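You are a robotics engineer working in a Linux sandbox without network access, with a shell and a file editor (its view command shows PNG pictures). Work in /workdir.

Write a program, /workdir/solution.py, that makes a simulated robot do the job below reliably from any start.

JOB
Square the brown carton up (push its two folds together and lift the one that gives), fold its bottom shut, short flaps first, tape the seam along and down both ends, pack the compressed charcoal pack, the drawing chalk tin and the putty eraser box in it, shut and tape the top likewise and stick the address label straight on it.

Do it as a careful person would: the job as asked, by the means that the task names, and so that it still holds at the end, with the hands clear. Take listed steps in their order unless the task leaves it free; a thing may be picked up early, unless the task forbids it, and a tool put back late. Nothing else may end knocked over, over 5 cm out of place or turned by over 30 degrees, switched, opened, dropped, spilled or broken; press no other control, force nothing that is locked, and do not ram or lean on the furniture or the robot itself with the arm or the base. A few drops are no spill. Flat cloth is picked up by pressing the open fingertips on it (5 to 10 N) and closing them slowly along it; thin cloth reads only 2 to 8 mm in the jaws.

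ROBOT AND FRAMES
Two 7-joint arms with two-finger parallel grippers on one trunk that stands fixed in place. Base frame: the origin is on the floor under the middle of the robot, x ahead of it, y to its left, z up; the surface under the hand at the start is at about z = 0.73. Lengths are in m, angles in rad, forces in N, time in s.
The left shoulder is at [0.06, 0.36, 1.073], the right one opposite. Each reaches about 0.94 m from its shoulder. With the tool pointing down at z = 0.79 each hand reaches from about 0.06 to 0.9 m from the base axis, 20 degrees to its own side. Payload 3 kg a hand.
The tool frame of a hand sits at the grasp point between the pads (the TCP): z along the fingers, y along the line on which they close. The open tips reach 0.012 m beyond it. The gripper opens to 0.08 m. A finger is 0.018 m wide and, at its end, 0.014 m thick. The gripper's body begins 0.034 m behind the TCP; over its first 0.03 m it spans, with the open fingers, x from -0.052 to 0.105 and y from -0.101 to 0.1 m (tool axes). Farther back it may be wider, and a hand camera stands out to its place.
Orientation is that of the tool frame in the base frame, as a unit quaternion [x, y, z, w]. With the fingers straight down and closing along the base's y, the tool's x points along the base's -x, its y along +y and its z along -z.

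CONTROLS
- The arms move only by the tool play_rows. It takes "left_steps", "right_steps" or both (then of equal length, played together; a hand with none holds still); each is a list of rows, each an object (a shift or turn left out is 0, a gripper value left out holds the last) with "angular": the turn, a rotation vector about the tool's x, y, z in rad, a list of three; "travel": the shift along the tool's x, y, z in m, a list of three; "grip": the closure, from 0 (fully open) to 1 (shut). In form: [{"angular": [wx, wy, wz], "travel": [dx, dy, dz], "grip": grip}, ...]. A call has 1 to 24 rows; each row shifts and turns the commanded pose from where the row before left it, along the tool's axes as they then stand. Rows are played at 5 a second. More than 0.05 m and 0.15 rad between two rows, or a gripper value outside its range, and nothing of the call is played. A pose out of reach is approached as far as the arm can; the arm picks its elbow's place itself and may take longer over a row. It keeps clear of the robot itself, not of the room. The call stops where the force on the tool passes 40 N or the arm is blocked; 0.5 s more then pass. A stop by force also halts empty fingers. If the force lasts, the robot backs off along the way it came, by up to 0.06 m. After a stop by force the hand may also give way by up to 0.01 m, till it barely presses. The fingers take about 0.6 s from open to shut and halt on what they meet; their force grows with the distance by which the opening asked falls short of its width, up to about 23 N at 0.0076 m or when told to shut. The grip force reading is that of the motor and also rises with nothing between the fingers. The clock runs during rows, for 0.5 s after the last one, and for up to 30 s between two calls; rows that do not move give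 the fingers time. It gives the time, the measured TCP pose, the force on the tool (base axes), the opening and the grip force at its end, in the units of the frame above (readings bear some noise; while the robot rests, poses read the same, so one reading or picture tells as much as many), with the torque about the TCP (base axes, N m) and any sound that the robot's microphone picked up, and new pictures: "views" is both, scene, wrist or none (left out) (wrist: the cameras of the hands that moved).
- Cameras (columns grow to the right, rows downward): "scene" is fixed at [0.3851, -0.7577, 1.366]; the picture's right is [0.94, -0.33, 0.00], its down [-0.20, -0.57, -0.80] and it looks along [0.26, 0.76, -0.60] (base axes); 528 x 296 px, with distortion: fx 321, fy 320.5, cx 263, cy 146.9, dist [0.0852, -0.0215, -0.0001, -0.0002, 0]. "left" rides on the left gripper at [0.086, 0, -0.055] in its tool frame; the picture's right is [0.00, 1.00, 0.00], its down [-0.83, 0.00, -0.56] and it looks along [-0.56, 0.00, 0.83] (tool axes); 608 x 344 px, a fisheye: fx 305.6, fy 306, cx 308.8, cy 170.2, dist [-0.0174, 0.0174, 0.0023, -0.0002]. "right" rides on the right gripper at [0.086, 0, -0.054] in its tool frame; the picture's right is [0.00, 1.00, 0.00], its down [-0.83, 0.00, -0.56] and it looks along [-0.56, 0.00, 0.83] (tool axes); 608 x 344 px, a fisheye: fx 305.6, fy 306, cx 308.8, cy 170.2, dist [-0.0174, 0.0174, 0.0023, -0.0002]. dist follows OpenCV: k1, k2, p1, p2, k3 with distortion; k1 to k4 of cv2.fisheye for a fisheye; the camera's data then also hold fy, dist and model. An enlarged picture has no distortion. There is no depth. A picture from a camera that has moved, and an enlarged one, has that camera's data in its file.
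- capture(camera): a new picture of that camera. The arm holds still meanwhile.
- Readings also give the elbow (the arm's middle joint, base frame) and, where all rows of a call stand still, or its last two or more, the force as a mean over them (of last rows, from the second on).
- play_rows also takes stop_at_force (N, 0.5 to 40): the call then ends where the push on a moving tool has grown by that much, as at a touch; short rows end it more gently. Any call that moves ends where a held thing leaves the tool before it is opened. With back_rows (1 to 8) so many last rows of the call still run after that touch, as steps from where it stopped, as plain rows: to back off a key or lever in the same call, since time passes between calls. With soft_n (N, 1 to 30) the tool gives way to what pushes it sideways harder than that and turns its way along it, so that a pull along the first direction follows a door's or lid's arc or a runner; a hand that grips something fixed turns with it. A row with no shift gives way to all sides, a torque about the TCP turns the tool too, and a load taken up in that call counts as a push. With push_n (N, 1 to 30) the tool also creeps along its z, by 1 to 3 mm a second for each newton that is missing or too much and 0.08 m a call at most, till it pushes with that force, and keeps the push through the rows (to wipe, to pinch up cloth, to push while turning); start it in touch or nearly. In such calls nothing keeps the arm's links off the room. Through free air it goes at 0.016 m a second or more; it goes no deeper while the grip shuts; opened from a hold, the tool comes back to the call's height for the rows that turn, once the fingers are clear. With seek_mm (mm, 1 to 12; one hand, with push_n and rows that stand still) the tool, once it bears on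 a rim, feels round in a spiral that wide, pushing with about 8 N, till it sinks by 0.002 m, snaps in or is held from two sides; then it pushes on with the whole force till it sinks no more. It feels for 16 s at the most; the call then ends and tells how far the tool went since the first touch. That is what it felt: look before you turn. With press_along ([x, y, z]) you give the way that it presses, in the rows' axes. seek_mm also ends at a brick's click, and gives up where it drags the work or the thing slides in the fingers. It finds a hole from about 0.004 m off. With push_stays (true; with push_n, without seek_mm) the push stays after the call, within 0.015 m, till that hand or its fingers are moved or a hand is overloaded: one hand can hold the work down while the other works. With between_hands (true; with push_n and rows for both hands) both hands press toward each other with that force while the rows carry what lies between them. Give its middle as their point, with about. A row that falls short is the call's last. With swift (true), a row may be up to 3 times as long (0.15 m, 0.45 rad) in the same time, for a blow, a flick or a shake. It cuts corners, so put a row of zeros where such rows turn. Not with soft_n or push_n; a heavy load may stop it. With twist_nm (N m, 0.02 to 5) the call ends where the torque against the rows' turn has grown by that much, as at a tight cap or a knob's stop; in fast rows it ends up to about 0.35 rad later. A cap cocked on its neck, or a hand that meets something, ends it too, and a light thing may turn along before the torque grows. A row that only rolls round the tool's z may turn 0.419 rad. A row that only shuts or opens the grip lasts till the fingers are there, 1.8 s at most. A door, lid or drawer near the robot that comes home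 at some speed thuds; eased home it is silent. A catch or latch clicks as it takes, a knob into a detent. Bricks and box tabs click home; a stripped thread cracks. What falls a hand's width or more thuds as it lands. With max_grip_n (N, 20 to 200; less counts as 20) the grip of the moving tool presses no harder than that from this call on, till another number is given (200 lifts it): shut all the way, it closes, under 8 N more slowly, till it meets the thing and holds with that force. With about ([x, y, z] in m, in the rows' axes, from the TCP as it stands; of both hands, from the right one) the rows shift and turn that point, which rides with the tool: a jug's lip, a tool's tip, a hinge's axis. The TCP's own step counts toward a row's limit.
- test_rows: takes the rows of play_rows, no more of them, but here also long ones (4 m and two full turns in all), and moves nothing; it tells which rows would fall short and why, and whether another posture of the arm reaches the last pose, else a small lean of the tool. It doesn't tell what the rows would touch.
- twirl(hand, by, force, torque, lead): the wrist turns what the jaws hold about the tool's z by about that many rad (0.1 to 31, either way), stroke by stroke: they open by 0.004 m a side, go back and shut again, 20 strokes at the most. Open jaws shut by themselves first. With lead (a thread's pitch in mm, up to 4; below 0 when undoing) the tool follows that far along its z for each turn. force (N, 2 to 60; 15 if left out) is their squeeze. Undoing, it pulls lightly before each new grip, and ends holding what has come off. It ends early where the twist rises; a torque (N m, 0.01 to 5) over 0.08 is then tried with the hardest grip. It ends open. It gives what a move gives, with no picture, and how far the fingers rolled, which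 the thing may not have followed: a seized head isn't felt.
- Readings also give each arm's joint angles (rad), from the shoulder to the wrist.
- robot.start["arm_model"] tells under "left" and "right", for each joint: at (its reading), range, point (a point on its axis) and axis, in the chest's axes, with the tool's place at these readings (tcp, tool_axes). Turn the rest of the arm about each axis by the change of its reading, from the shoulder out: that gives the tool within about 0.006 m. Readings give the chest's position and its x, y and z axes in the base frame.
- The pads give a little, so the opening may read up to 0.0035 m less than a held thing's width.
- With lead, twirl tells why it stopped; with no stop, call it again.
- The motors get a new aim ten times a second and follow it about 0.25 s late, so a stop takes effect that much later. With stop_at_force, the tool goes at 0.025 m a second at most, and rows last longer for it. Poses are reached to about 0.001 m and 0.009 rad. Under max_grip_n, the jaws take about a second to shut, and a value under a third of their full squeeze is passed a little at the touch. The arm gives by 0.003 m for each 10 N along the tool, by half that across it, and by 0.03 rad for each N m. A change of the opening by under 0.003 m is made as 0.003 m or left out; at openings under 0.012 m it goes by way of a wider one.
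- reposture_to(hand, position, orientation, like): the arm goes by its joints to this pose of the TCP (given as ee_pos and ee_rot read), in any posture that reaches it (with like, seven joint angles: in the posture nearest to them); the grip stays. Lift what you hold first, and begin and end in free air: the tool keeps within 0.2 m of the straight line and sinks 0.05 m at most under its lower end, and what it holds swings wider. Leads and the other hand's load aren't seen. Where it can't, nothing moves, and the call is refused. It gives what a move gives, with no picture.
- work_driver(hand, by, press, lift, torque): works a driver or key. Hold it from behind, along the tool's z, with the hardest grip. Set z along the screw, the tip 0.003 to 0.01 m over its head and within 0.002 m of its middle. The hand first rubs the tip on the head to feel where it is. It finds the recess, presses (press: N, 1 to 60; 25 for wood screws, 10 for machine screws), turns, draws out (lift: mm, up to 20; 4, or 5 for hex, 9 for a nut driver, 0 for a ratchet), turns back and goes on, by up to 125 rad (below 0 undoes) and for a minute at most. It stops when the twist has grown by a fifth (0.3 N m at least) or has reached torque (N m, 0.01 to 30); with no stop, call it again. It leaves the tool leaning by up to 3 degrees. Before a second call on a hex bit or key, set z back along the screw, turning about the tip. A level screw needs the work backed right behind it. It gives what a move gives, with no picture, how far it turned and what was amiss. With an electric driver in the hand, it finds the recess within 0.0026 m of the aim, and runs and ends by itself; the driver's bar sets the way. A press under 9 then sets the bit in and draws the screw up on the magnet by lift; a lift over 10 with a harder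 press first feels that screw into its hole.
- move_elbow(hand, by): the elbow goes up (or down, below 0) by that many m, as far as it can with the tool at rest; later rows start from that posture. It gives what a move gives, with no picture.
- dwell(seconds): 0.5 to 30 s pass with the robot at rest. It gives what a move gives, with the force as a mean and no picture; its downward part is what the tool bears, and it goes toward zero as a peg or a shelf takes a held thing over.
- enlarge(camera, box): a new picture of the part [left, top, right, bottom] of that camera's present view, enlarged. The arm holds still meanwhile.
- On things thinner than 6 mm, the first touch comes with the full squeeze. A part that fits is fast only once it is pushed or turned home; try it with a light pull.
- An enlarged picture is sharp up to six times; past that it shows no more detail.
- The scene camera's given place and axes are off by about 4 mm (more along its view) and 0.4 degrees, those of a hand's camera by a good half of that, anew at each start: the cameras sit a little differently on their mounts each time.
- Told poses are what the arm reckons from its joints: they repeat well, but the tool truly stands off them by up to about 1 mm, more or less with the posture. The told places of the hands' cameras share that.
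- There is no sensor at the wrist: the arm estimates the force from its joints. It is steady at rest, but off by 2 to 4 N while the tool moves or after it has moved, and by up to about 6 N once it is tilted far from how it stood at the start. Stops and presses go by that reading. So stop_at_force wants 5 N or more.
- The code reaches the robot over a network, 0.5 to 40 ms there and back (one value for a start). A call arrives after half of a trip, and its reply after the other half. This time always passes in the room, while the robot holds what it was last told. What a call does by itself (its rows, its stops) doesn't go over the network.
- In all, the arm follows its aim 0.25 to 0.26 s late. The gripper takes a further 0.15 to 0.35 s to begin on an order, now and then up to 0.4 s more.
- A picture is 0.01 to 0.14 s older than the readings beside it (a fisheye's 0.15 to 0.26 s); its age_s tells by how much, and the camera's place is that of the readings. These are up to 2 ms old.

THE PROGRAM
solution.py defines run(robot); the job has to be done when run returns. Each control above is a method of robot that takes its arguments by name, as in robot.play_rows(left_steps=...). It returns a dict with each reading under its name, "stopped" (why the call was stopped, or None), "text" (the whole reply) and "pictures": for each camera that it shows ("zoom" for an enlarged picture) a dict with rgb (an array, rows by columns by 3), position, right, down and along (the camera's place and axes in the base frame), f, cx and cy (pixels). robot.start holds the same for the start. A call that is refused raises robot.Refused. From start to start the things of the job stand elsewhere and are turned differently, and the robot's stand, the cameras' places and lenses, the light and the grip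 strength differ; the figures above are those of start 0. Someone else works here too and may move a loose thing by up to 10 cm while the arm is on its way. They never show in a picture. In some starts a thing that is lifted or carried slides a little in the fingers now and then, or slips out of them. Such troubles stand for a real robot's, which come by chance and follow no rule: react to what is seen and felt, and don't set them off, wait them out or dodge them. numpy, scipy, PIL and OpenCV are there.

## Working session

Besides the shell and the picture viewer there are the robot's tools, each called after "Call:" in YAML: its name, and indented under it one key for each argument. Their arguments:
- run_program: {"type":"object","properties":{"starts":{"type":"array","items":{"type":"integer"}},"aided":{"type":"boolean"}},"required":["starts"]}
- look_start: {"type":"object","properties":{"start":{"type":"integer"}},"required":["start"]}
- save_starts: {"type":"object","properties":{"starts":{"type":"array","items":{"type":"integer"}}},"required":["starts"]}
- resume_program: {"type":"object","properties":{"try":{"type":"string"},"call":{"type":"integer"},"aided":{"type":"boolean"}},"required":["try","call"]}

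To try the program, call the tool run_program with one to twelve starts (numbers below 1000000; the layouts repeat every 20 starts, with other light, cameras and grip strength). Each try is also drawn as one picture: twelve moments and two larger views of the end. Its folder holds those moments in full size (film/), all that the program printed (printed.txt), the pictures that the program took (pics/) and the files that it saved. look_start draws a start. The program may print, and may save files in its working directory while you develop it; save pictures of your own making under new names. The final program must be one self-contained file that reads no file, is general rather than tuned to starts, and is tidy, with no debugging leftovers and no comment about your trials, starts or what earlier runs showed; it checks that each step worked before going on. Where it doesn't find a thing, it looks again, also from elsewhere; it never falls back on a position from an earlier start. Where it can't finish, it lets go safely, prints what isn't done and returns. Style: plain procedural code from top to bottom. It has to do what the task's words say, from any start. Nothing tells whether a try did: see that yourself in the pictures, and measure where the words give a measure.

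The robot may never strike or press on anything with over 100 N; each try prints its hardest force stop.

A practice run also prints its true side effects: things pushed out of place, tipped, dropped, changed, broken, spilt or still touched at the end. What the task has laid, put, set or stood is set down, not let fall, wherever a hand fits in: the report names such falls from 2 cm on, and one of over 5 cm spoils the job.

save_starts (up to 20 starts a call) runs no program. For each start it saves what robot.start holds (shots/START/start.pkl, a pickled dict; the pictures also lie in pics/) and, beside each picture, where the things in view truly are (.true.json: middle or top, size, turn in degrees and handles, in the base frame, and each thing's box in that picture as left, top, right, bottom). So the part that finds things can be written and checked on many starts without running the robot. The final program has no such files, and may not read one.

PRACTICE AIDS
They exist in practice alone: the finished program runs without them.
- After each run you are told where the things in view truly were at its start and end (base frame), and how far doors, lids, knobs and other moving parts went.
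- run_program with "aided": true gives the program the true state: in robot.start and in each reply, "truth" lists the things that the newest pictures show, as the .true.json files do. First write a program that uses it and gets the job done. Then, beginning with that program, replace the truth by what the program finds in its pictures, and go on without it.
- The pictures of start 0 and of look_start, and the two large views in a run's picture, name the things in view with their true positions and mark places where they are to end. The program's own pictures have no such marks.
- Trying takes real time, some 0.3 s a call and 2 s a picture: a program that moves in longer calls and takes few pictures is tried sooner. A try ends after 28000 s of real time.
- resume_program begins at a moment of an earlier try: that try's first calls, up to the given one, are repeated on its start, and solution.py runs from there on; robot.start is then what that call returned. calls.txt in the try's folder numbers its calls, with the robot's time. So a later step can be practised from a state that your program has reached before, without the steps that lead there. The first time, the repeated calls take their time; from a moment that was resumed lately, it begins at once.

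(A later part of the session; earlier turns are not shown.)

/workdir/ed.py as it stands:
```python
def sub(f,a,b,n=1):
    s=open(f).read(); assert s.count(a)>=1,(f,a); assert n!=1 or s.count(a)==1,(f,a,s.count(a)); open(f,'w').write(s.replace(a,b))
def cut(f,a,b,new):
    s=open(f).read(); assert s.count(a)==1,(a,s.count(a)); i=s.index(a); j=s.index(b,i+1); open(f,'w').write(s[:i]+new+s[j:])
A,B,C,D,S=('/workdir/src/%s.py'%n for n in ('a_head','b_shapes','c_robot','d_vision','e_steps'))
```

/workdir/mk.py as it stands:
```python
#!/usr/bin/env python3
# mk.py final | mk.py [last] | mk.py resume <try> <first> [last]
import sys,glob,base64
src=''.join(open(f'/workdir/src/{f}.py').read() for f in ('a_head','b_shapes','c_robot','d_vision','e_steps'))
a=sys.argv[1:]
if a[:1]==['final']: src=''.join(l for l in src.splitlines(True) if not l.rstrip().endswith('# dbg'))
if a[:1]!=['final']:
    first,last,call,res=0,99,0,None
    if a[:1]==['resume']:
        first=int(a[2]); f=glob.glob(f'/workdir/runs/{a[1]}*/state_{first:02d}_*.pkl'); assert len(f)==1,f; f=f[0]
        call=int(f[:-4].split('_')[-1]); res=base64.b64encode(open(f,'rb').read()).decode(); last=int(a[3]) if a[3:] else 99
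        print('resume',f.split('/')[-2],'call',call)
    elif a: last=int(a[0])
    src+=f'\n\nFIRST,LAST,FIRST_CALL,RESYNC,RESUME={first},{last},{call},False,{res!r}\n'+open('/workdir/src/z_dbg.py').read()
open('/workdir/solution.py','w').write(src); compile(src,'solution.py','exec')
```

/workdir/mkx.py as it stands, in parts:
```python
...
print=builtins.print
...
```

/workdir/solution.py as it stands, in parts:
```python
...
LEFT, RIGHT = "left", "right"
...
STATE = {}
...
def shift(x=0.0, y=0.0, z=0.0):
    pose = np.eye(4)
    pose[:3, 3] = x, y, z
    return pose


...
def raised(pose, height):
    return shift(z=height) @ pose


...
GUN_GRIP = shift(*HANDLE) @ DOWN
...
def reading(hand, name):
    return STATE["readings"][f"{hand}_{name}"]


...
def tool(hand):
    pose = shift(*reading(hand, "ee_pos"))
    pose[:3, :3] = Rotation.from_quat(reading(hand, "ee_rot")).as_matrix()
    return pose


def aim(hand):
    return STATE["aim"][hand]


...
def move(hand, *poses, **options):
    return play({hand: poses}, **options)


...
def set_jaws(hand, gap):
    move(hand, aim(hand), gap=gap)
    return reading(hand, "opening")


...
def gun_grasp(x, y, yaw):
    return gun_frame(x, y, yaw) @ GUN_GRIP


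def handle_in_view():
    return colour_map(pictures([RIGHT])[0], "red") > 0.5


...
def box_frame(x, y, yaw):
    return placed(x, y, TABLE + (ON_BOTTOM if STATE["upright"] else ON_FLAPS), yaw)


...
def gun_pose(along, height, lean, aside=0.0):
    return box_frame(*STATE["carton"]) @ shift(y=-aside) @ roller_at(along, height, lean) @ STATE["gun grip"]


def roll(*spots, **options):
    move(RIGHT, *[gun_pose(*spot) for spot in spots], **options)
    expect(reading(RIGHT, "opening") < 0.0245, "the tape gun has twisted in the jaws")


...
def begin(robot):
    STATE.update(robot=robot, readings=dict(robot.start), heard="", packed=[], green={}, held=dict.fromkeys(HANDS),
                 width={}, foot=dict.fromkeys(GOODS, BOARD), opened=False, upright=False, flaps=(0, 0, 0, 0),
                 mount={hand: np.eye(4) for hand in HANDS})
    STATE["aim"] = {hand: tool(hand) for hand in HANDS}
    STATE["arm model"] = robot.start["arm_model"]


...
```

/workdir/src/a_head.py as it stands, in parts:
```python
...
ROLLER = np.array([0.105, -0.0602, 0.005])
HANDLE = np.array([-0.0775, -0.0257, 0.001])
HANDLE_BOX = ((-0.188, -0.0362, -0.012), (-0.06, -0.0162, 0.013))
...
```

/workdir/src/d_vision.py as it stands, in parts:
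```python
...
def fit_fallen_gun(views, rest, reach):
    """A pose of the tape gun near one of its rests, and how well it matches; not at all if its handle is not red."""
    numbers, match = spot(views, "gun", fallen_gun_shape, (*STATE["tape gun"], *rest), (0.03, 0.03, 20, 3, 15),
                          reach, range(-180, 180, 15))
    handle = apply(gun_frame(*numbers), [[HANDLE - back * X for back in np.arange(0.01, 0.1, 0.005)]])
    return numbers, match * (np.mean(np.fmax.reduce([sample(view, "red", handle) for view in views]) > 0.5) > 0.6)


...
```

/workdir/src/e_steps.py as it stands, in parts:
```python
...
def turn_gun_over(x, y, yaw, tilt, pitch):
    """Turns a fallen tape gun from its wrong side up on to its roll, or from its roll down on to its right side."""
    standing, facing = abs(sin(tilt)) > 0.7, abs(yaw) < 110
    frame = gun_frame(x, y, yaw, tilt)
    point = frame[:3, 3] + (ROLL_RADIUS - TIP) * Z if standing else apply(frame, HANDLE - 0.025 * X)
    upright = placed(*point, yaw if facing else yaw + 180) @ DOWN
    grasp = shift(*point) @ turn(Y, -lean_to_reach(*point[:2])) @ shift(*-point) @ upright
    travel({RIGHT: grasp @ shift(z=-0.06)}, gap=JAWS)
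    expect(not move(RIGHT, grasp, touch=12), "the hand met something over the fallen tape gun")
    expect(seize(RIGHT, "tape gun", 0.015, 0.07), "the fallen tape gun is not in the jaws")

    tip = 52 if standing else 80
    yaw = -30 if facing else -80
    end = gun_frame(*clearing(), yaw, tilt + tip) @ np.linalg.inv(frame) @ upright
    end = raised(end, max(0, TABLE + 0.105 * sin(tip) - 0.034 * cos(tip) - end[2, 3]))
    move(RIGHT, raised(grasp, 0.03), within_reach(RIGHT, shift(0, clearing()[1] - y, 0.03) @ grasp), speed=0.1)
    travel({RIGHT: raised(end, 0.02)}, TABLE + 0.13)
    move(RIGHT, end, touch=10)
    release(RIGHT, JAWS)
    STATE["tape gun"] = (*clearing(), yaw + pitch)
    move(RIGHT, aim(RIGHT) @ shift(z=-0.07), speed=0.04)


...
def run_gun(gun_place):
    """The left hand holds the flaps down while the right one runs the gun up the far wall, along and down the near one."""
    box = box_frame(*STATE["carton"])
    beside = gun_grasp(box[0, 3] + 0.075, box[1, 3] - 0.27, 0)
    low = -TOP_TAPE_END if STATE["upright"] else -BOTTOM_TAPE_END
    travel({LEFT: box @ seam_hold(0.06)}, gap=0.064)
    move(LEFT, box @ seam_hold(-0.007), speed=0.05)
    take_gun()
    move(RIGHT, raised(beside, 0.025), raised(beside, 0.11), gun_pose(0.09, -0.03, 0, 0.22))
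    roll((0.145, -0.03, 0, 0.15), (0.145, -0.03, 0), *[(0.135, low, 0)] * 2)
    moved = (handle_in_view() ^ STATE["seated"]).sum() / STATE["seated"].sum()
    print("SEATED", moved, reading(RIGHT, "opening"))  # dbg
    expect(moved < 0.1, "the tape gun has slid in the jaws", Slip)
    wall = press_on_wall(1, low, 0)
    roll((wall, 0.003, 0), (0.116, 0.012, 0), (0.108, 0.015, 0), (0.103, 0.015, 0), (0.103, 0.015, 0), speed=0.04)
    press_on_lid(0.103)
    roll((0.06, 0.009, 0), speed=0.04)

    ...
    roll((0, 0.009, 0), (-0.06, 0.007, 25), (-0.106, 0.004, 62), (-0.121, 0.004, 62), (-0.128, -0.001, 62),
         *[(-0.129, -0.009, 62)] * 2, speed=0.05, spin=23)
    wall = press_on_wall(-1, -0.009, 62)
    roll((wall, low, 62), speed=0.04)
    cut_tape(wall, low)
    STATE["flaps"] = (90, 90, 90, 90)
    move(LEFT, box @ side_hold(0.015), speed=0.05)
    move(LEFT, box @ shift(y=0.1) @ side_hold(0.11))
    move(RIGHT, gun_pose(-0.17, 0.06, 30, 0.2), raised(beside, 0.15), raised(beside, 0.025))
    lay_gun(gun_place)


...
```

Call:
run_program:
  starts: [72,75,66,70]

```text
start 72: the program ran to its end; ended at 1021 s after 566 calls; force stops 0; side effects: none; picture: runs/096_start72/film.png
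truly, at the start (base frame, m): brown carton middle [0.537, -0.163, 0.732], turned -90.0 degrees; compressed charcoal pack middle [0.551, 0.132, 0.76], turned -88.0 degrees; brown carton inside top [0.498, -0.163, 0.813], turned -90.0 degrees; drawing chalk tin middle [0.461, 0.143, 0.759], turned -88.0 degrees; putty eraser box middle [0.475, 0.029, 0.765], turned 2.0 degrees; address label middle [0.655, 0.07, 0.805], turned -87.0 degrees; label feeder middle [0.681, 0.071, 0.767], turned -87.0 degrees; brown carton back bottom flap middle [0.451, -0.323, 0.741], turned to 0.0 degrees (shut 90.0, open 0.0); brown carton back wall middle [0.538, -0.323, 0.741], turned to 178.0 degrees (shut 90.0, open 0.0); brown carton right bottom flap middle [0.455, -0.353, 0.735], turned to -0.0 degrees (shut 90.0, open 0.0); brown carton right wall middle [0.538, -0.353, 0.735], turned to 2.0 degrees (shut 90.0, open 0.0); order board middle [0.508, 0.1, 0.746], turned -88.0 degrees; brown carton back top flap middle [0.624, -0.323, 0.741], turned to 0.0 degrees (shut 90.0, open 0.0); brown carton front bottom flap middle [0.451, -0.163, 0.732], turned to 0.0 degrees (shut 90.0, open 0.0); brown carton left bottom flap middle [0.455, -0.133, 0.738], turned to 0.0 degrees (shut 90.0, open 0.0); brown carton left wall middle [0.537, -0.133, 0.738], turned to 2.0 degrees (shut 90.0, open 0.0)
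truly, at the end (base frame, m): brown carton middle [0.62, -0.306, 0.777], turned 180.0 degrees; address label middle [0.611, -0.186, 0.825], turned -90.0 degrees; order board middle [0.508, 0.1, 0.746], turned -88.0 degrees; red tape gun middle [0.589, -0.537, 0.759], turned 2.0 degrees; label feeder middle [0.681, 0.071, 0.767], turned -87.0 degrees; brown carton front top flap middle [0.62, -0.266, 0.823], turned to 90.2 degrees (shut 90.0, open 0.0)
truly, parts that move: brown carton back bottom flap turns from 90 (shut) to 0 (open) degrees: 0 at the start, -2.3 to 90.3 on the way, 90 at the end; brown carton back wall turns from 90 (shut) to 0 (open) degrees: 178 at the start, 45 to 178 on the way, 92.2 at the end; brown carton right bottom flap turns from 90 (shut) to 0 (open) degrees: -0 at the start, -0 to 151.4 on the way, 89.7 at the end; brown carton right wall turns from 90 (shut) to 0 (open) degrees: 2 at the start, 2 to 135 on the way, 87.8 at the end; brown carton back top flap turns from 90 (shut) to 0 (open) degrees: 0 at the start, -83.8 to 90.3 on the way, 90.3 at the end; brown carton front bottom flap turns from 90 (shut) to 0 (open) degrees: 0 at the start, -0.3 to 90.3 on the way, 90 at the end; brown carton left bottom flap turns from 90 (shut) to 0 (open) degrees: 0 at the start, 0 to 148.9 on the way, 89.7 at the end; brown carton left wall turns from 90 (shut) to 0 (open) degrees: 2 at the start, 2 to 135 on the way, 87.8 at the end
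Trouble: the tape gun has slid in the jaws
Trouble: the tape gun has slid in the jaws
Trouble: the tape gun has slid in the jaws
Trouble: the tape gun has slid in the jaws
The carton is packed, taped and labelled.

start 75: the program ran to its end; ended at 924 s after 492 calls; force stops 0; side effects: none; picture: runs/096_start75/film.png
truly, at the start (base frame, m): brown carton middle [0.638, -0.183, 0.732], turned -75.0 degrees; compressed charcoal pack middle [0.643, 0.151, 0.76], turned -79.0 degrees; brown carton inside top [0.6, -0.193, 0.813], turned -75.0 degrees; drawing chalk tin middle [0.552, 0.148, 0.759], turned -79.0 degrees; putty eraser box middle [0.584, 0.037, 0.765], turned 11.0 degrees; address label middle [0.772, 0.076, 0.805], turned -80.0 degrees; brown carton back bottom flap middle [0.595, -0.36, 0.741], turned to 0.0 degrees (shut 90.0, open 0.0); brown carton back wall middle [0.679, -0.338, 0.741], turned to 178.0 degrees (shut 90.0, open 0.0); brown carton front bottom flap middle [0.554, -0.205, 0.732], turned to 0.0 degrees (shut 90.0, open 0.0); brown carton left bottom flap middle [0.55, -0.175, 0.738], turned to 0.0 degrees (shut 90.0, open 0.0); brown carton left wall middle [0.63, -0.154, 0.738], turned to 2.0 degrees (shut 90.0, open 0.0); brown carton back top flap middle [0.762, -0.316, 0.741], turned to 0.0 degrees (shut 90.0, open 0.0); order board middle [0.605, 0.113, 0.746], turned -79.0 degrees; brown carton front top flap middle [0.721, -0.161, 0.732], turned to 0.0 degrees (shut 90.0, open 0.0); brown carton left top flap middle [0.71, -0.133, 0.738], turned to 0.0 degrees (shut 90.0, open 0.0); label feeder middle [0.798, 0.081, 0.767], turned -80.0 degrees
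truly, at the end (base frame, m): brown carton middle [0.599, -0.308, 0.856], turned 0.0 degrees; compressed charcoal pack middle [0.643, 0.151, 0.76], turned -79.0 degrees; brown carton inside top [0.599, -0.226, 0.896], turned 0.0 degrees; drawing chalk tin middle [0.552, 0.148, 0.759], turned -79.0 degrees; putty eraser box middle [0.584, 0.037, 0.765], turned 11.0 degrees; address label middle [0.772, 0.076, 0.805], turned -80.0 degrees; brown carton front bottom flap middle [0.599, -0.275, 0.927], turned to 52.8 degrees (shut 90.0, open 0.0); order board middle [0.605, 0.113, 0.746], turned -79.0 degrees; brown carton back bottom flap middle [0.605, -0.177, 0.927], turned to 53.2 degrees (shut 90.0, open 0.0); brown carton left bottom flap middle [0.531, -0.227, 0.899], turned to 89.6 degrees (shut 90.0, open 0.0); brown carton back wall middle [0.605, -0.144, 0.856], turned to 92.4 degrees (shut 90.0, open 0.0); brown carton left wall middle [0.49, -0.226, 0.856], turned to 87.6 degrees (shut 90.0, open 0.0); red tape gun middle [0.666, -0.753, 0.759], turned 0.0 degrees; brown carton front top flap middle [0.599, -0.307, 0.77], turned to 1.0 degrees (shut 90.0, open 0.0)
truly, parts that move: brown carton back bottom flap turns from 90 (shut) to 0 (open) degrees: 0 at the start, -2.4 to 90 on the way, 53.2 at the end; brown carton back wall turns from 90 (shut) to 0 (open) degrees: 178 at the start, 45 to 178 on the way, 92.4 at the end; brown carton front bottom flap turns from 90 (shut) to 0 (open) degrees: 0 at the start, 0 to 90.3 on the way, 52.8 at the end; brown carton left bottom flap turns from 90 (shut) to 0 (open) degrees: 0 at the start, 0 to 149.9 on the way, 89.6 at the end; brown carton left wall turns from 90 (shut) to 0 (open) degrees: 2 at the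 start, 2 to 135 on the way, 87.6 at the end; brown carton back top flap turns from 90 (shut) to 0 (open) degrees: 0 at the start, 0 to 1.3 on the way, 1.1 at the end; brown carton front top flap turns from 90 (shut) to 0 (open) degrees: 0 at the start, 0 to 1.6 on the way, 1 at the end; brown carton left top flap turns from 90 (shut) to 0 (open) degrees: 0 at the start, 0 to 0 on the way, -0 at the end
Trouble: the tape gun has slid in the jaws
Trouble: the tape gun has slid in the jaws
Trouble: the tape gun has slid in the jaws
Trouble: the tape gun has slid in the jaws
Trouble: the tape gun has slid in the jaws
Trouble: the tape gun has slid in the jaws
Trouble: the tape gun has slid in the jaws
Trouble: the tape gun has slid in the jaws
Trouble: the tape gun has slid in the jaws
Trouble: the tape gun has slid in the jaws
Trouble: the tape gun has slid in the jaws
Trouble: the tape gun has slid in the jaws
Not done: tape the bottom; turn the carton over; open the top; pack the charcoal pack; pack the chalk tin; pack the eraser box; fold the top's short flaps; fold the top's long flaps; tape the top; stick the label on; put the tape gun back; take the hands clear

start 66: the program ran to its end; ended at 928 s after 485 calls; force stops 0; side effects: none; picture: runs/096_start66/film.png
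truly, at the start (base frame, m): brown carton middle [0.562, -0.218, 0.732], turned -10.0 degrees; compressed charcoal pack middle [0.501, 0.088, 0.76], turned 84.0 degrees; brown carton inside top [0.555, -0.257, 0.813], turned -10.0 degrees; drawing chalk tin middle [0.589, 0.064, 0.759], turned 84.0 degrees; putty eraser box middle [0.59, 0.179, 0.765], turned 174.0 degrees; address label middle [0.724, 0.109, 0.805], turned -96.0 degrees; brown carton left bottom flap middle [0.518, -0.294, 0.738], turned to 0.0 degrees (shut 90.0, open 0.0); brown carton front bottom flap middle [0.547, -0.303, 0.732], turned to 0.0 degrees (shut 90.0, open 0.0); brown carton back bottom flap middle [0.705, -0.33, 0.741], turned to 0.0 degrees (shut 90.0, open 0.0); order board middle [0.548, 0.113, 0.746], turned 84.0 degrees; brown carton left wall middle [0.532, -0.213, 0.738], turned to 2.0 degrees (shut 90.0, open 0.0); red tape gun middle [0.645, -0.548, 0.759], turned -8.0 degrees; brown carton right bottom flap middle [0.735, -0.331, 0.735], turned to -0.0 degrees (shut 90.0, open 0.0); brown carton back wall middle [0.719, -0.245, 0.741], turned to 178.0 degrees (shut 90.0, open 0.0); brown carton left top flap middle [0.546, -0.132, 0.738], turned to 0.0 degrees (shut 90.0, open 0.0); brown carton front top flap middle [0.576, -0.133, 0.732], turned to 0.0 degrees (shut 90.0, open 0.0)
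truly, at the end (base frame, m): brown carton middle [0.599, -0.297, 0.856], turned -1.0 degrees; compressed charcoal pack middle [0.501, 0.088, 0.76], turned 84.0 degrees; brown carton inside top [0.6, -0.215, 0.896], turned -1.0 degrees; drawing chalk tin middle [0.589, 0.064, 0.759], turned 84.0 degrees; putty eraser box middle [0.59, 0.179, 0.765], turned 174.0 degrees; address label middle [0.724, 0.109, 0.805], turned -96.0 degrees; order board middle [0.548, 0.113, 0.746], turned 84.0 degrees; brown carton front bottom flap middle [0.599, -0.265, 0.927], turned to 53.1 degrees (shut 90.0, open 0.0); brown carton back bottom flap middle [0.607, -0.166, 0.927], turned to 53.2 degrees (shut 90.0, open 0.0); brown carton back wall middle [0.607, -0.134, 0.856], turned to 92.4 degrees (shut 90.0, open 0.0); red tape gun middle [0.613, -0.743, 0.759], turned 0.0 degrees; brown carton left bottom flap middle [0.532, -0.216, 0.899], turned to 88.9 degrees (shut 90.0, open 0.0); label feeder middle [0.75, 0.106, 0.767], turned -96.0 degrees; brown carton left wall middle [0.491, -0.214, 0.856], turned to 87.6 degrees (shut 90.0, open 0.0)
truly, parts that move: brown carton left bottom flap turns from 90 (shut) to 0 (open) degrees: 0 at the start, 0 to 148.3 on the way, 88.9 at the end; brown carton front bottom flap turns from 90 (shut) to 0 (open) degrees: 0 at the start, 0 to 90 on the way, 53.1 at the end; brown carton back bottom flap turns from 90 (shut) to 0 (open) degrees: 0 at the start, -2.4 to 90.1 on the way, 53.2 at the end; brown carton left wall turns from 90 (shut) to 0 (open) degrees: 2 at the start, 2 to 135 on the way, 87.6 at the end; brown carton right bottom flap turns from 90 (shut) to 0 (open) degrees: -0 at the start, -0 to 148.2 on the way, 89.3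 at the end; brown carton back wall turns from 90 (shut) to 0 (open) degrees: 178 at the start, 45 to 178 on the way, 92.4 at the end; brown carton left top flap turns from 90 (shut) to 0 (open) degrees: 0 at the start, 0 to 0 on the way, 0 at the end; brown carton front top flap turns from 90 (shut) to 0 (open) degrees: 0 at the start, 0 to 1.7 on the way, 1.2 at the end
Trouble: the tape gun has slid in the jaws
Trouble: the tape gun has slid in the jaws
Trouble: the tape gun has slid in the jaws
Trouble: the tape gun has slid in the jaws
Trouble: the tape gun has slid in the jaws
Trouble: the tape gun has slid in the jaws
Trouble: the tape gun has slid in the jaws
Trouble: the tape gun has slid in the jaws
Trouble: the tape gun has slid in the jaws
Trouble: the tape gun has slid in the jaws
Trouble: the tape gun has slid in the jaws
Trouble: the tape gun has slid in the jaws
Not done: tape the bottom; turn the carton over; open the top; pack the charcoal pack; pack the chalk tin; pack the eraser box; fold the top's short flaps; fold the top's long flaps; tape the top; stick the label on; put the tape gun back; take the hands clear

start 70: the program ran to its end; ended at 810 s after 452 calls; force stops 0; side effects: none; picture: runs/096_start70/film.png
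truly, at the start (base frame, m): brown carton middle [0.593, -0.133, 0.732], turned -82.0 degrees; compressed charcoal pack middle [0.599, 0.142, 0.76], turned -89.0 degrees; brown carton inside top [0.554, -0.139, 0.813], turned -82.0 degrees; drawing chalk tin middle [0.509, 0.156, 0.759], turned -89.0 degrees; putty eraser box middle [0.52, 0.041, 0.765], turned 1.0 degrees; address label middle [0.727, 0.119, 0.805], turned -81.0 degrees; brown carton back wall middle [0.614, -0.292, 0.741], turned to 178.0 degrees (shut 90.0, open 0.0); brown carton right wall middle [0.618, -0.322, 0.735], turned to 2.0 degrees (shut 90.0, open 0.0); brown carton back bottom flap middle [0.529, -0.303, 0.741], turned to 0.0 degrees (shut 90.0, open 0.0); brown carton back top flap middle [0.7, -0.28, 0.741], turned to 0.0 degrees (shut 90.0, open 0.0); brown carton right bottom flap middle [0.537, -0.333, 0.735], turned to -0.0 degrees (shut 90.0, open 0.0); order board middle [0.555, 0.112, 0.746], turned -89.0 degrees; brown carton right top flap middle [0.7, -0.311, 0.735], turned to -0.0 degrees (shut 90.0, open 0.0); brown carton front bottom flap middle [0.507, -0.145, 0.732], turned to 0.0 degrees (shut 90.0, open 0.0); brown carton left wall middle [0.589, -0.103, 0.738], turned to 2.0 degrees (shut 90.0, open 0.0); brown carton front top flap middle [0.679, -0.122, 0.732], turned to 0.0 degrees (shut 90.0, open 0.0)
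truly, at the end (base frame, m): brown carton middle [0.621, -0.292, 0.777], turned -179.0 degrees; address label middle [0.608, -0.172, 0.825], turned -90.0 degrees; order board middle [0.555, 0.112, 0.746], turned -89.0 degrees; red tape gun middle [0.628, -0.568, 0.759], turned 7.0 degrees; label feeder middle [0.753, 0.123, 0.767], turned -81.0 degrees
truly, parts that move: brown carton back wall turns from 90 (shut) to 0 (open) degrees: 178 at the start, 45 to 178 on the way, 92.4 at the end; brown carton right wall turns from 90 (shut) to 0 (open) degrees: 2 at the start, 2 to 135 on the way, 87.6 at the end; brown carton back bottom flap turns from 90 (shut) to 0 (open) degrees: 0 at the start, -2.4 to 90.3 on the way, 90 at the end; brown carton back top flap turns from 90 (shut) to 0 (open) degrees: 0 at the start, -84.1 to 90.3 on the way, 90.3 at the end; brown carton right bottom flap turns from 90 (shut) to 0 (open) degrees: -0 at the start, -0 to 149 on the way, 89.7 at the end; brown carton right top flap turns from 90 (shut) to 0 (open) degrees: -0 at the start, -0 to 149.5 on the way, 90 at the end; brown carton front bottom flap turns from 90 (shut) to 0 (open) degrees: 0 at the start, -0.2 to 90.3 on the way, 90 at the end; brown carton left wall turns from 90 (shut) to 0 (open) degrees: 2 at the start, 2 to 135 on the way, 87.6 at the end
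Trouble: the tape gun slipped out of the jaws
The carton is packed, taped and labelled.
```

```bash
cd /workdir && ls runs/096_start75 runs/096_start75/pics | head -120 && sed -n 150,200p runs/096_start75/calls.txt | cut -c1-160
```

```text
runs/096_start75:
calls.txt
film
film.png
pics
printed.txt
solution.py

runs/096_start75/pics:
000_left.json
000_left.png
000_right.json
000_right.png
000_scene.json
000_scene.png
002_left.json
002_left.png
003_right.json
003_right.png
006_left.json
006_left.png
007_right.json
007_right.png
009_left.json
009_left.png
010_right.json
010_right.png
017_right.json
017_right.png
022_right.json
022_right.png
033_left.json
033_left.png
034_right.json
034_right.png
045_left.json
045_left.png
046_right.json
046_right.png
071_left.json
071_left.png
072_right.json
072_right.png
076_left.json
076_left.png
077_right.json
077_right.png
094_left.json
094_left.png
095_right.json
095_right.png
098_left.json
098_left.png
099_right.json
099_right.png
121_left.json
121_left.png
122_right.json
122_right.png
125_left.json
125_left.png
126_right.json
126_right.png
139_left.json
139_left.png
140_right.json
140_right.png
149_left.json
149_left.png
150_right.json
150_right.png
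152_left.json
152_left.png
153_right.json
153_right.png
157_right.json
157_right.png
162_right.json
162_right.png
166_right.json
166_right.png
171_right.json
171_right.png
186_left.json
186_left.png
187_right.json
187_right.png
191_right.json
191_right.png
196_right.json
196_right.png
200_right.json
200_right.png
204_right.json
204_right.png
219_left.json
219_left.png
220_right.json
220_right.png
224_right.json
224_right.png
229_right.json
229_right.png
233_right.json
233_right.png
237_right.json
237_right.png
251_left.json
251_left.png
252_right.json
252_right.png
257_right.json
257_right.png
261_right.json
261_right.png
265_right.json
265_right.png
270_right.json
270_right.png
284_left.json
150 274.8 s play_rows
151 277.0 s reposture_to
152 279.5 s play_rows
153 282.6 s play_rows
154 282.6 s capture
155 282.7 s capture
156 284.3 s reposture_to
157 286.2 s play_rows
158 289.9 s play_rows
159 289.9 s capture
160 293.9 s play_rows
161 295.8 s play_rows
162 297.7 s play_rows
163 297.7 s capture
164 298.9 s play_rows
165 301.6 s play_rows
166 303.4 s play_rows
167 303.4 s capture
168 304.6 s play_rows
169 309.9 s play_rows
170 312.2 s play_rows
171 312.2 s capture
172 316.5 s play_rows
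173 321.4 s play_rows
174 323.0 s play_rows
175 324.5 s play_rows
176 325.8 s play_rows
177 326.9 s play_rows
178 328.2 s play_rows
179 330.4 s reposture_to
180 331.4 s play_rows
181 333.0 s reposture_to
182 335.5 s play_rows
183 338.6 s play_rows
184 338.6 s capture
185 338.6 s capture
186 340.2 s reposture_to
187 342.1 s play_rows
188 345.8 s play_rows
189 345.8 s capture
190 349.8 s play_rows
191 351.7 s play_rows
192 353.6 s play_rows
193 353.6 s capture
194 354.8 s play_rows
195 357.6 s play_rows
196 359.2 s play_rows
197 359.2 s capture
198 360.1 s play_rows
199 365.4 s play_rows
200 367.7 s play_rows
```

```bash
cd /workdir && cat tile.py | head -20; python3 tile.py v/a.png 2 608 runs/096_start75/pics/{166,171,200,204}_right.png $(ls runs/096_start66/pics/*_right.png | sed -n '20,23p'); ls runs/096_start66/pics/*_right.png | sed -n '15,26p'
```

```text
import sys,cv2,numpy as np,os
# tile.py out cols cellw files...
out,cols,w=sys.argv[1],int(sys.argv[2]),int(sys.argv[3])
ims=[]
for f in sys.argv[4:]:
    im=cv2.imread(f)
    if im is None: continue
    im=cv2.resize(im,(w,int(im.shape[0]*w/im.shape[1])),interpolation=cv2.INTER_AREA if w<im.shape[1] else cv2.INTER_CUBIC)
    cv2.putText(im,os.path.basename(f)[:-4],(3,14),0,0.45,(0,255,255),1); ims.append(im)
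rows=[]
for i in range(0,len(ims),cols):
    r=ims[i:i+cols]; h=max(x.shape[0] for x in r)
    row=np.zeros((h,w*cols,3),np.uint8)
    for j,x in enumerate(r): row[:x.shape[0],j*w:(j+1)*w]=x
    rows.append(row)
cv2.imwrite(out,np.vstack(rows))
runs/096_start66/pics/132_right.png
runs/096_start66/pics/146_right.png
runs/096_start66/pics/156_right.png
runs/096_start66/pics/159_right.png
runs/096_start66/pics/163_right.png
runs/096_start66/pics/168_right.png
runs/096_start66/pics/172_right.png
runs/096_start66/pics/177_right.png
runs/096_start66/pics/192_right.png
runs/096_start66/pics/197_right.png
runs/096_start66/pics/201_right.png
runs/096_start66/pics/206_right.png
```

View /workdir/v/a.png

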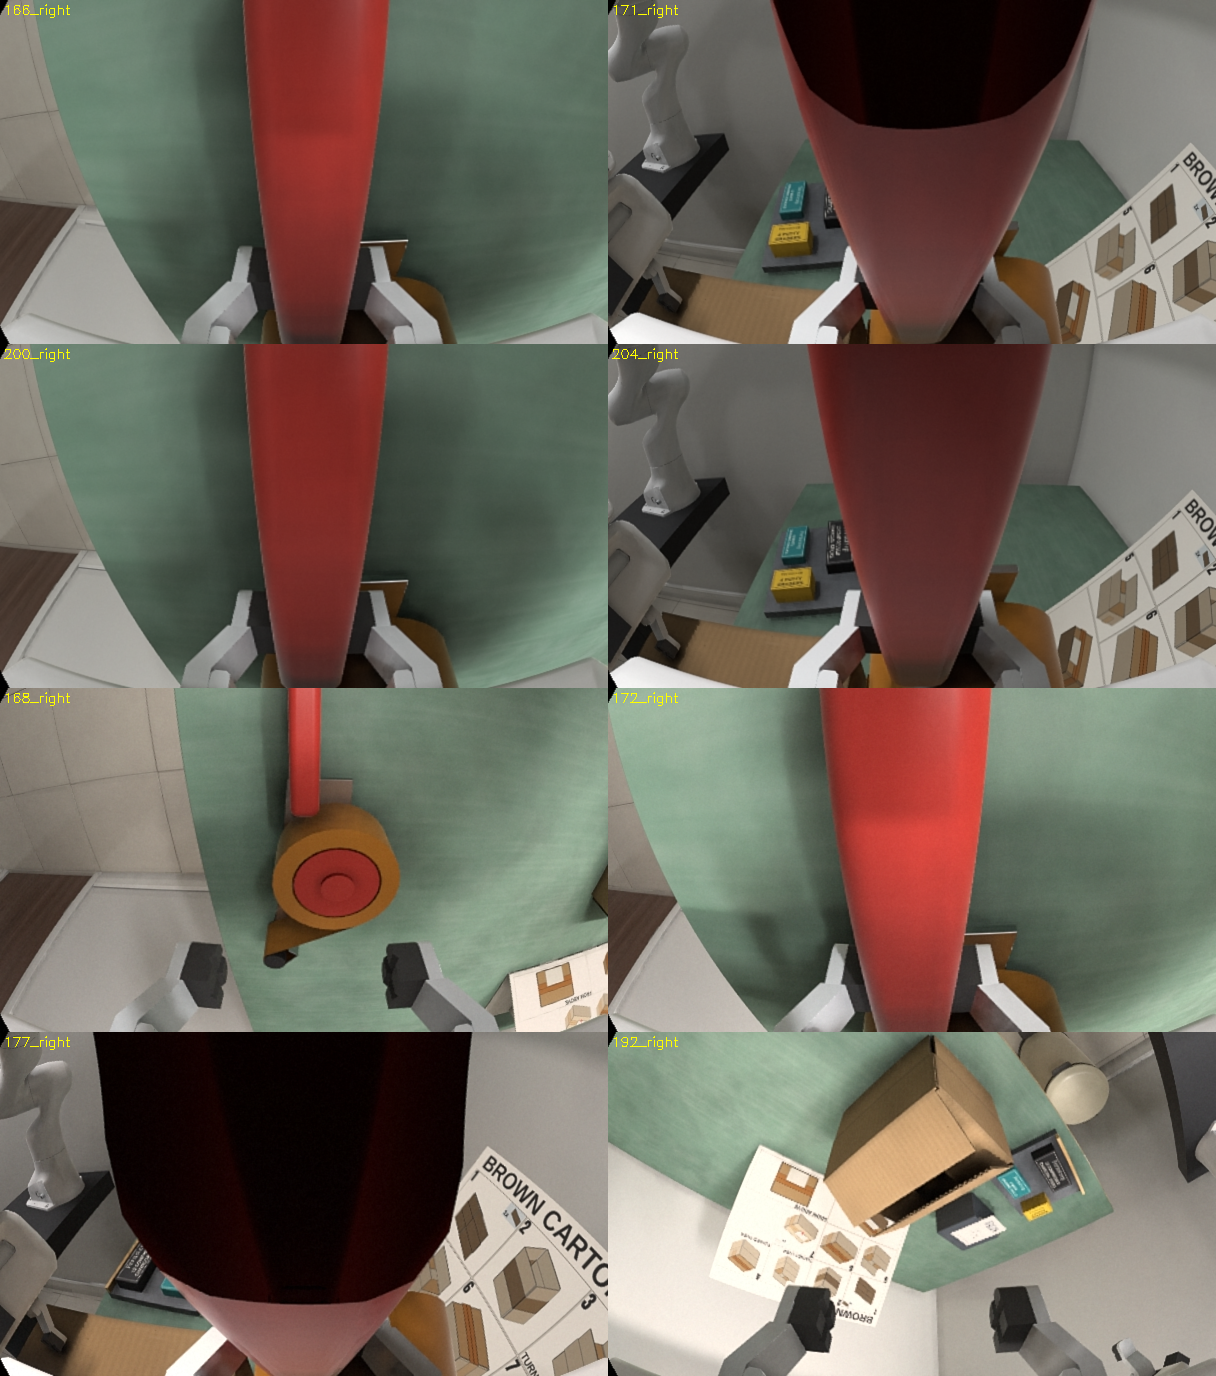

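```bash
cd /workdir && cat mkx.py && cat > x.py <<'E'
def run(robot):
    begin(robot)
    STATE.update(carton=(0.602,-0.226,0), flaps=(53,53,88,88)); STATE["gun grip"]=GUN_GRIP
    STATE["held"][RIGHT]="tape gun"; STATE["width"][RIGHT]=0.02
    ref=handle_in_view()
    def say(t):
        m=handle_in_view()
        builtins.print("!",t,round((m^ref).sum()/ref.sum(),3),reading(RIGHT,"opening"),reading(RIGHT,"grasp_force"),reading(RIGHT,"contact_force"),reading(RIGHT,"moment"),np.round(tool(RIGHT)[:3,3],3))
    say("start")
    box=box_frame(*STATE["carton"]); beside = gun_grasp(box[0, 3] + 0.075, box[1, 3] - 0.27, 0)
    move(RIGHT, raised(aim(RIGHT),0.025), speed=0.08); say("lifted")
    move(RIGHT, raised(beside, 0.025)); say("beside")
    move(RIGHT, raised(beside, 0.11)); say("up")
    move(RIGHT, gun_pose(0.09, -0.03, 0, 0.22)); say("upright")
    roll((0.145, -0.03, 0, 0.15)); say("out")
    roll((0.145, -0.03, 0)); say("behind")
    roll(*[(0.135, -0.054, 0)]*2); say("low")
E
python3 mk.py && cat x.py >> solution.py
```

```text
#!/usr/bin/env python3
# mkx.py <try> <state step> <call> <experiment file>: experiment() runs with that step's STATE, aim = measured
import sys,glob,base64
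src=''.join(open(f'/workdir/src/{f}.py').read() for f in ('a_head','b_shapes','c_robot','d_vision','e_steps'))
t,first,call,x=sys.argv[1:]
f=glob.glob(f'/workdir/runs/{t}*/state_{int(first):02d}_*.pkl')[0]
res=base64.b64encode(open(f,'rb').read()).decode()
src+=f'\n\nFIRST,LAST,FIRST_CALL,RESYNC,RESUME=0,99,{call},{int(f[:-4].split("_")[-1])!=int(call)},{res!r}\n'+open('/workdir/src/z_dbg.py').read()+'''
print=builtins.print
def zoom(name,c,half=0.25):
    p=DBG.get('scene') or call('capture',camera='scene')['pictures']['scene']; DBG['scene']=p
    d=np.array(c)-p['position']; z=d@p['along']; u=p['cx']+p['f']*(d@p['right'])/z; v=p['cy']+p['f']*(d@p['down'])/z; r=p['f']*half/z
    cv2.imwrite(name+'.png',np.asarray(call('enlarge',camera='scene',box=[int(b) for b in (max(0,u-r),max(0,v-r),min(527,u+r),min(295,v+r))])['pictures']['zoom']['rgb'])[:,:,::-1])
def snap(name,hand): cv2.imwrite(name+'.png',np.asarray(call('capture',camera=hand)['pictures'][hand]['rgb'])[:,:,::-1])
'''+open(x).read()+'\ndef _run(robot):\n    begin(robot); experiment()\n'
open('/workdir/solution.py','w').write(src); compile(src,'solution.py','exec')
```

Call:
resume_program:
  try: "096_start75"
  call: 167

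```text
start 75: the program ran to its end; ended at 316 s after 16 calls; force stops 0; side effects: parcel back bottom is still touched; parcel front bottom is still touched; parcel gun is still touched; picture: runs/097_start75/film.png
truly, at the start (base frame, m): brown carton middle [0.638, -0.183, 0.732], turned -75.0 degrees; compressed charcoal pack middle [0.643, 0.151, 0.76], turned -79.0 degrees; brown carton inside top [0.6, -0.193, 0.813], turned -75.0 degrees; drawing chalk tin middle [0.552, 0.148, 0.759], turned -79.0 degrees; putty eraser box middle [0.584, 0.037, 0.765], turned 11.0 degrees; address label middle [0.772, 0.076, 0.805], turned -80.0 degrees; brown carton back bottom flap middle [0.595, -0.36, 0.741], turned to 0.0 degrees (shut 90.0, open 0.0); brown carton back wall middle [0.679, -0.338, 0.741], turned to 178.0 degrees (shut 90.0, open 0.0); brown carton front bottom flap middle [0.554, -0.205, 0.732], turned to 0.0 degrees (shut 90.0, open 0.0); brown carton left bottom flap middle [0.55, -0.175, 0.738], turned to 0.0 degrees (shut 90.0, open 0.0); brown carton left wall middle [0.63, -0.154, 0.738], turned to 2.0 degrees (shut 90.0, open 0.0); brown carton back top flap middle [0.762, -0.316, 0.741], turned to 0.0 degrees (shut 90.0, open 0.0); order board middle [0.605, 0.113, 0.746], turned -79.0 degrees; brown carton front top flap middle [0.721, -0.161, 0.732], turned to 0.0 degrees (shut 90.0, open 0.0); brown carton left top flap middle [0.71, -0.133, 0.738], turned to 0.0 degrees (shut 90.0, open 0.0); label feeder middle [0.798, 0.081, 0.767], turned -80.0 degrees
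truly, at the end (base frame, m): brown carton middle [0.614, -0.308, 0.856], turned 0.0 degrees; compressed charcoal pack middle [0.643, 0.151, 0.76], turned -79.0 degrees; brown carton inside top [0.613, -0.227, 0.896], turned 0.0 degrees; drawing chalk tin middle [0.552, 0.148, 0.759], turned -79.0 degrees; putty eraser box middle [0.584, 0.037, 0.765], turned 11.0 degrees; address label middle [0.772, 0.076, 0.805], turned -80.0 degrees; brown carton left bottom flap middle [0.545, -0.228, 0.898], turned to 89.7 degrees (shut 90.0, open 0.0); red tape gun middle [0.791, -0.211, 0.995], turned 84.0 degrees; brown carton front bottom flap middle [0.613, -0.268, 0.902], turned to 89.9 degrees (shut 90.0, open 0.0); brown carton back bottom flap middle [0.62, -0.186, 0.902], turned to 90.0 degrees (shut 90.0, open 0.0); brown carton left wall middle [0.505, -0.227, 0.856], turned to 87.6 degrees (shut 90.0, open 0.0); brown carton back wall middle [0.62, -0.145, 0.856], turned to 92.4 degrees (shut 90.0, open 0.0); brown carton right bottom flap middle [0.688, -0.225, 0.898], turned to 89.7 degrees (shut 90.0, open 0.0); brown carton left top flap middle [0.505, -0.227, 0.774], turned to -0.0 degrees (shut 90.0, open 0.0); brown carton front top flap middle [0.614, -0.308, 0.77], turned to 1.0 degrees (shut 90.0, open 0.0); brown carton back top flap middle [0.62, -0.145, 0.77], turned to 0.7 degrees (shut 90.0, open 0.0)
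truly, parts that move: brown carton back bottom flap turns from 90 (shut) to 0 (open) degrees: 0 at the start, -2.4 to 90 on the way, 90 at the end; brown carton back wall turns from 90 (shut) to 0 (open) degrees: 178 at the start, 45 to 178 on the way, 92.4 at the end; brown carton front bottom flap turns from 90 (shut) to 0 (open) degrees: 0 at the start, 0 to 90.3 on the way, 89.9 at the end; brown carton left bottom flap turns from 90 (shut) to 0 (open) degrees: 0 at the start, 0 to 149.9 on the way, 89.7 at the end; brown carton left wall turns from 90 (shut) to 0 (open) degrees: 2 at the start, 2 to 135 on the way, 87.6 at the end; brown carton back top flap turns from 90 (shut) to 0 (open) degrees: 0 at the start, 0 to 1.3 on the way, 0.7 at the end; brown carton front top flap turns from 90 (shut) to 0 (open) degrees: 0 at the start, 0 to 1.1 on the way, 1 at the end; brown carton left top flap turns from 90 (shut) to 0 (open) degrees: 0 at the start, 0 to 0 on the way, -0 at the end
! start 0.003 0.022 22.1 [-1.7, 2.1, 5.4] [-0.13, 0.16, 0.02] [ 0.625 -0.768  0.758]
! lifted 0.012 0.022 22.3 [-0.7, 0.2, -4.6] [0.04, 0.32, -0.07] [ 0.625 -0.769  0.783]
! beside 0.018 0.022 21.5 [-2.2, -2.2, -6.9] [0.27, -0.02, -0.02] [ 0.6   -0.522  0.782]
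! up 0.949 0.022 21.5 [1.2, 0.7, -5.6] [-0.14, 0.43, -0.07] [ 0.599 -0.523  0.867]
! upright 1.069 0.022 21.7 [-2.7, 0.1, -2.6] [-0.06, -0.06, -0.27] [ 0.726 -0.442  1.058]
! out 1.082 0.022 21.8 [-2.3, -0.1, -2.3] [-0.08, 0.04, -0.38] [ 0.781 -0.372  1.059]
! behind 1.129 0.022 22.2 [-3.8, -2.0, -1.5] [-0.2, 0.01, -0.45] [ 0.781 -0.222  1.059]
! low 1.098 0.022 22.0 [1.9, -0.2, -2.0] [0.04, -0.59, -0.41] [ 0.772 -0.222  1.035]
```

```bash
cd /workdir && cat > x.py <<'E'
def run(robot):
    begin(robot)
    g0=tool(RIGHT)
    STATE["held"][RIGHT]=None
    for dx in (0,0.006):
        g=g0@shift(-dx)
        set_jaws(RIGHT,0.05); move(RIGHT,g); set_jaws(RIGHT,0)
        ref=handle_in_view(); out=[]
        for v in (0.04,0.08,0.12,0.16,0.2,0.24):
            move(RIGHT, raised(g,0.024), speed=0.04)
            move(RIGHT, raised(g,0.024+v*0.4), speed=v)
            move(RIGHT, raised(g,0.024), speed=v)
            m=handle_in_view(); d=(m^ref).sum()/ref.sum(); out.append((v,round(d,3)))
            if d>0.15: break
        builtins.print("!",dx,out,reading(RIGHT,"opening"),reading(RIGHT,"grasp_force"))
        move(RIGHT, g, speed=0.02)
E
python3 mk.py && cat x.py >> solution.py; grep -h PRESS runs/*/dbg.txt | awk '{print int($5)}' | sort -n | uniq -c | tr '\n' ' '
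```

```text
      3 23       4 24      13 25      12 27      11 28       1 29       2 31       3 32       3 33       7 34       2 35       9 36       2 37       9 39      11 40       4 41       6 42       8 43       3 44 
```

Call:
resume_program:
  try: "096_start75"
  call: 167

```text
start 75: the program ran to its end; ended at 343 s after 54 calls; force stops 0; side effects: parcel back bottom is still touched; parcel front bottom is still touched; parcel gun is still touched; picture: runs/098_start75/film.png
truly, at the start (base frame, m): brown carton middle [0.638, -0.183, 0.732], turned -75.0 degrees; compressed charcoal pack middle [0.643, 0.151, 0.76], turned -79.0 degrees; brown carton inside top [0.6, -0.193, 0.813], turned -75.0 degrees; drawing chalk tin middle [0.552, 0.148, 0.759], turned -79.0 degrees; putty eraser box middle [0.584, 0.037, 0.765], turned 11.0 degrees; address label middle [0.772, 0.076, 0.805], turned -80.0 degrees; brown carton back bottom flap middle [0.595, -0.36, 0.741], turned to 0.0 degrees (shut 90.0, open 0.0); brown carton back wall middle [0.679, -0.338, 0.741], turned to 178.0 degrees (shut 90.0, open 0.0); brown carton front bottom flap middle [0.554, -0.205, 0.732], turned to 0.0 degrees (shut 90.0, open 0.0); brown carton left bottom flap middle [0.55, -0.175, 0.738], turned to 0.0 degrees (shut 90.0, open 0.0); brown carton left wall middle [0.63, -0.154, 0.738], turned to 2.0 degrees (shut 90.0, open 0.0); brown carton back top flap middle [0.762, -0.316, 0.741], turned to 0.0 degrees (shut 90.0, open 0.0); order board middle [0.605, 0.113, 0.746], turned -79.0 degrees; brown carton front top flap middle [0.721, -0.161, 0.732], turned to 0.0 degrees (shut 90.0, open 0.0); brown carton left top flap middle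 [0.71, -0.133, 0.738], turned to 0.0 degrees (shut 90.0, open 0.0); label feeder middle [0.798, 0.081, 0.767], turned -80.0 degrees
truly, at the end (base frame, m): brown carton middle [0.614, -0.309, 0.856], turned 0.0 degrees; compressed charcoal pack middle [0.643, 0.151, 0.76], turned -79.0 degrees; brown carton inside top [0.613, -0.227, 0.896], turned 0.0 degrees; drawing chalk tin middle [0.552, 0.148, 0.759], turned -79.0 degrees; putty eraser box middle [0.584, 0.037, 0.765], turned 11.0 degrees; address label middle [0.772, 0.076, 0.805], turned -80.0 degrees; brown carton left bottom flap middle [0.546, -0.229, 0.898], turned to 89.7 degrees (shut 90.0, open 0.0); red tape gun middle [0.666, -0.751, 0.759], turned 0.0 degrees; brown carton front bottom flap middle [0.614, -0.268, 0.902], turned to 89.8 degrees (shut 90.0, open 0.0); brown carton back bottom flap middle [0.62, -0.186, 0.902], turned to 89.9 degrees (shut 90.0, open 0.0); brown carton left wall middle [0.505, -0.227, 0.856], turned to 87.6 degrees (shut 90.0, open 0.0); brown carton back wall middle [0.62, -0.145, 0.856], turned to 92.4 degrees (shut 90.0, open 0.0); brown carton right bottom flap middle [0.688, -0.225, 0.898], turned to 89.7 degrees (shut 90.0, open 0.0); brown carton left top flap middle [0.505, -0.227, 0.774], turned to -0.0 degrees (shut 90.0, open 0.0); brown carton front top flap middle [0.614, -0.308, 0.77], turned to 1.1 degrees (shut 90.0, open 0.0); brown carton right wall middle [0.729, -0.227, 0.856], turned to 87.6 degrees (shut 90.0, open 0.0)
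truly, parts that move: brown carton back bottom flap turns from 90 (shut) to 0 (open) degrees: 0 at the start, 0 to 89.9 on the way, 89.9 at the end; brown carton back wall turns from 90 (shut) to 0 (open) degrees: 178 at the start, 92.4 to 178 on the way, 92.4 at the end; brown carton front bottom flap turns from 90 (shut) to 0 (open) degrees: 0 at the start, 0 to 89.8 on the way, 89.8 at the end; brown carton left bottom flap turns from 90 (shut) to 0 (open) degrees: 0 at the start, 0 to 89.7 on the way, 89.7 at the end; brown carton left wall turns from 90 (shut) to 0 (open) degrees: 2 at the start, 2 to 87.6 on the way, 87.6 at the end; brown carton back top flap turns from 90 (shut) to 0 (open) degrees: 0 at the start, 0 to 0 on the way, 0 at the end; brown carton front top flap turns from 90 (shut) to 0 (open) degrees: 0 at the start, 0 to 1.3 on the way, 1.1 at the end; brown carton left top flap turns from 90 (shut) to 0 (open) degrees: 0 at the start, 0 to 0 on the way, -0 at the end
! 0 [(0.04, np.float64(0.009)), (0.08, np.float64(0.011)), (0.12, np.float64(0.01)), (0.16, np.float64(0.021)), (0.2, np.float64(0.301))] 0.022 22.6
! 0.006 [(0.04, np.float64(0.009)), (0.08, np.float64(0.007)), (0.12, np.float64(0.006)), (0.16, np.float64(0.01)), (0.2, np.float64(0.012)), (0.24, np.float64(0.019))] 0.022 21.7
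```

```bash
cd /workdir && python3 - <<'E'
from ed import *
sub(A,"HANDLE = np.array([-0.0775, -0.0257, 0.001])","HANDLE = np.array([-0.072, -0.0257, 0.001])       # where it is held: near the roll, or the gun droops")
sub(S,"HANDLE - 0.025 * X","HANDLE - 0.03 * X")
sub(D,"np.arange(0.01, 0.1, 0.005)","np.arange(0.015, 0.105, 0.005)")
sub(S,'''    move(RIGHT, raised(beside, 0.025), raised(beside, 0.11), gun_pose(0.09, -0.03, 0, 0.22))
''','''    move(RIGHT, raised(beside, 0.025))
    move(RIGHT, raised(beside, 0.11), gun_pose(0.09, -0.03, 0, 0.22), speed=0.1)
''')
sub(S,'''    move(RIGHT, gun_pose(-0.17, 0.06, 30, 0.2), raised(beside, 0.15), raised(beside, 0.025))
''','''    move(RIGHT, gun_pose(-0.17, 0.06, 30, 0.2), raised(beside, 0.15), raised(beside, 0.025), speed=0.12)
''')
E
python3 mk.py
```

```text
(no output)
```

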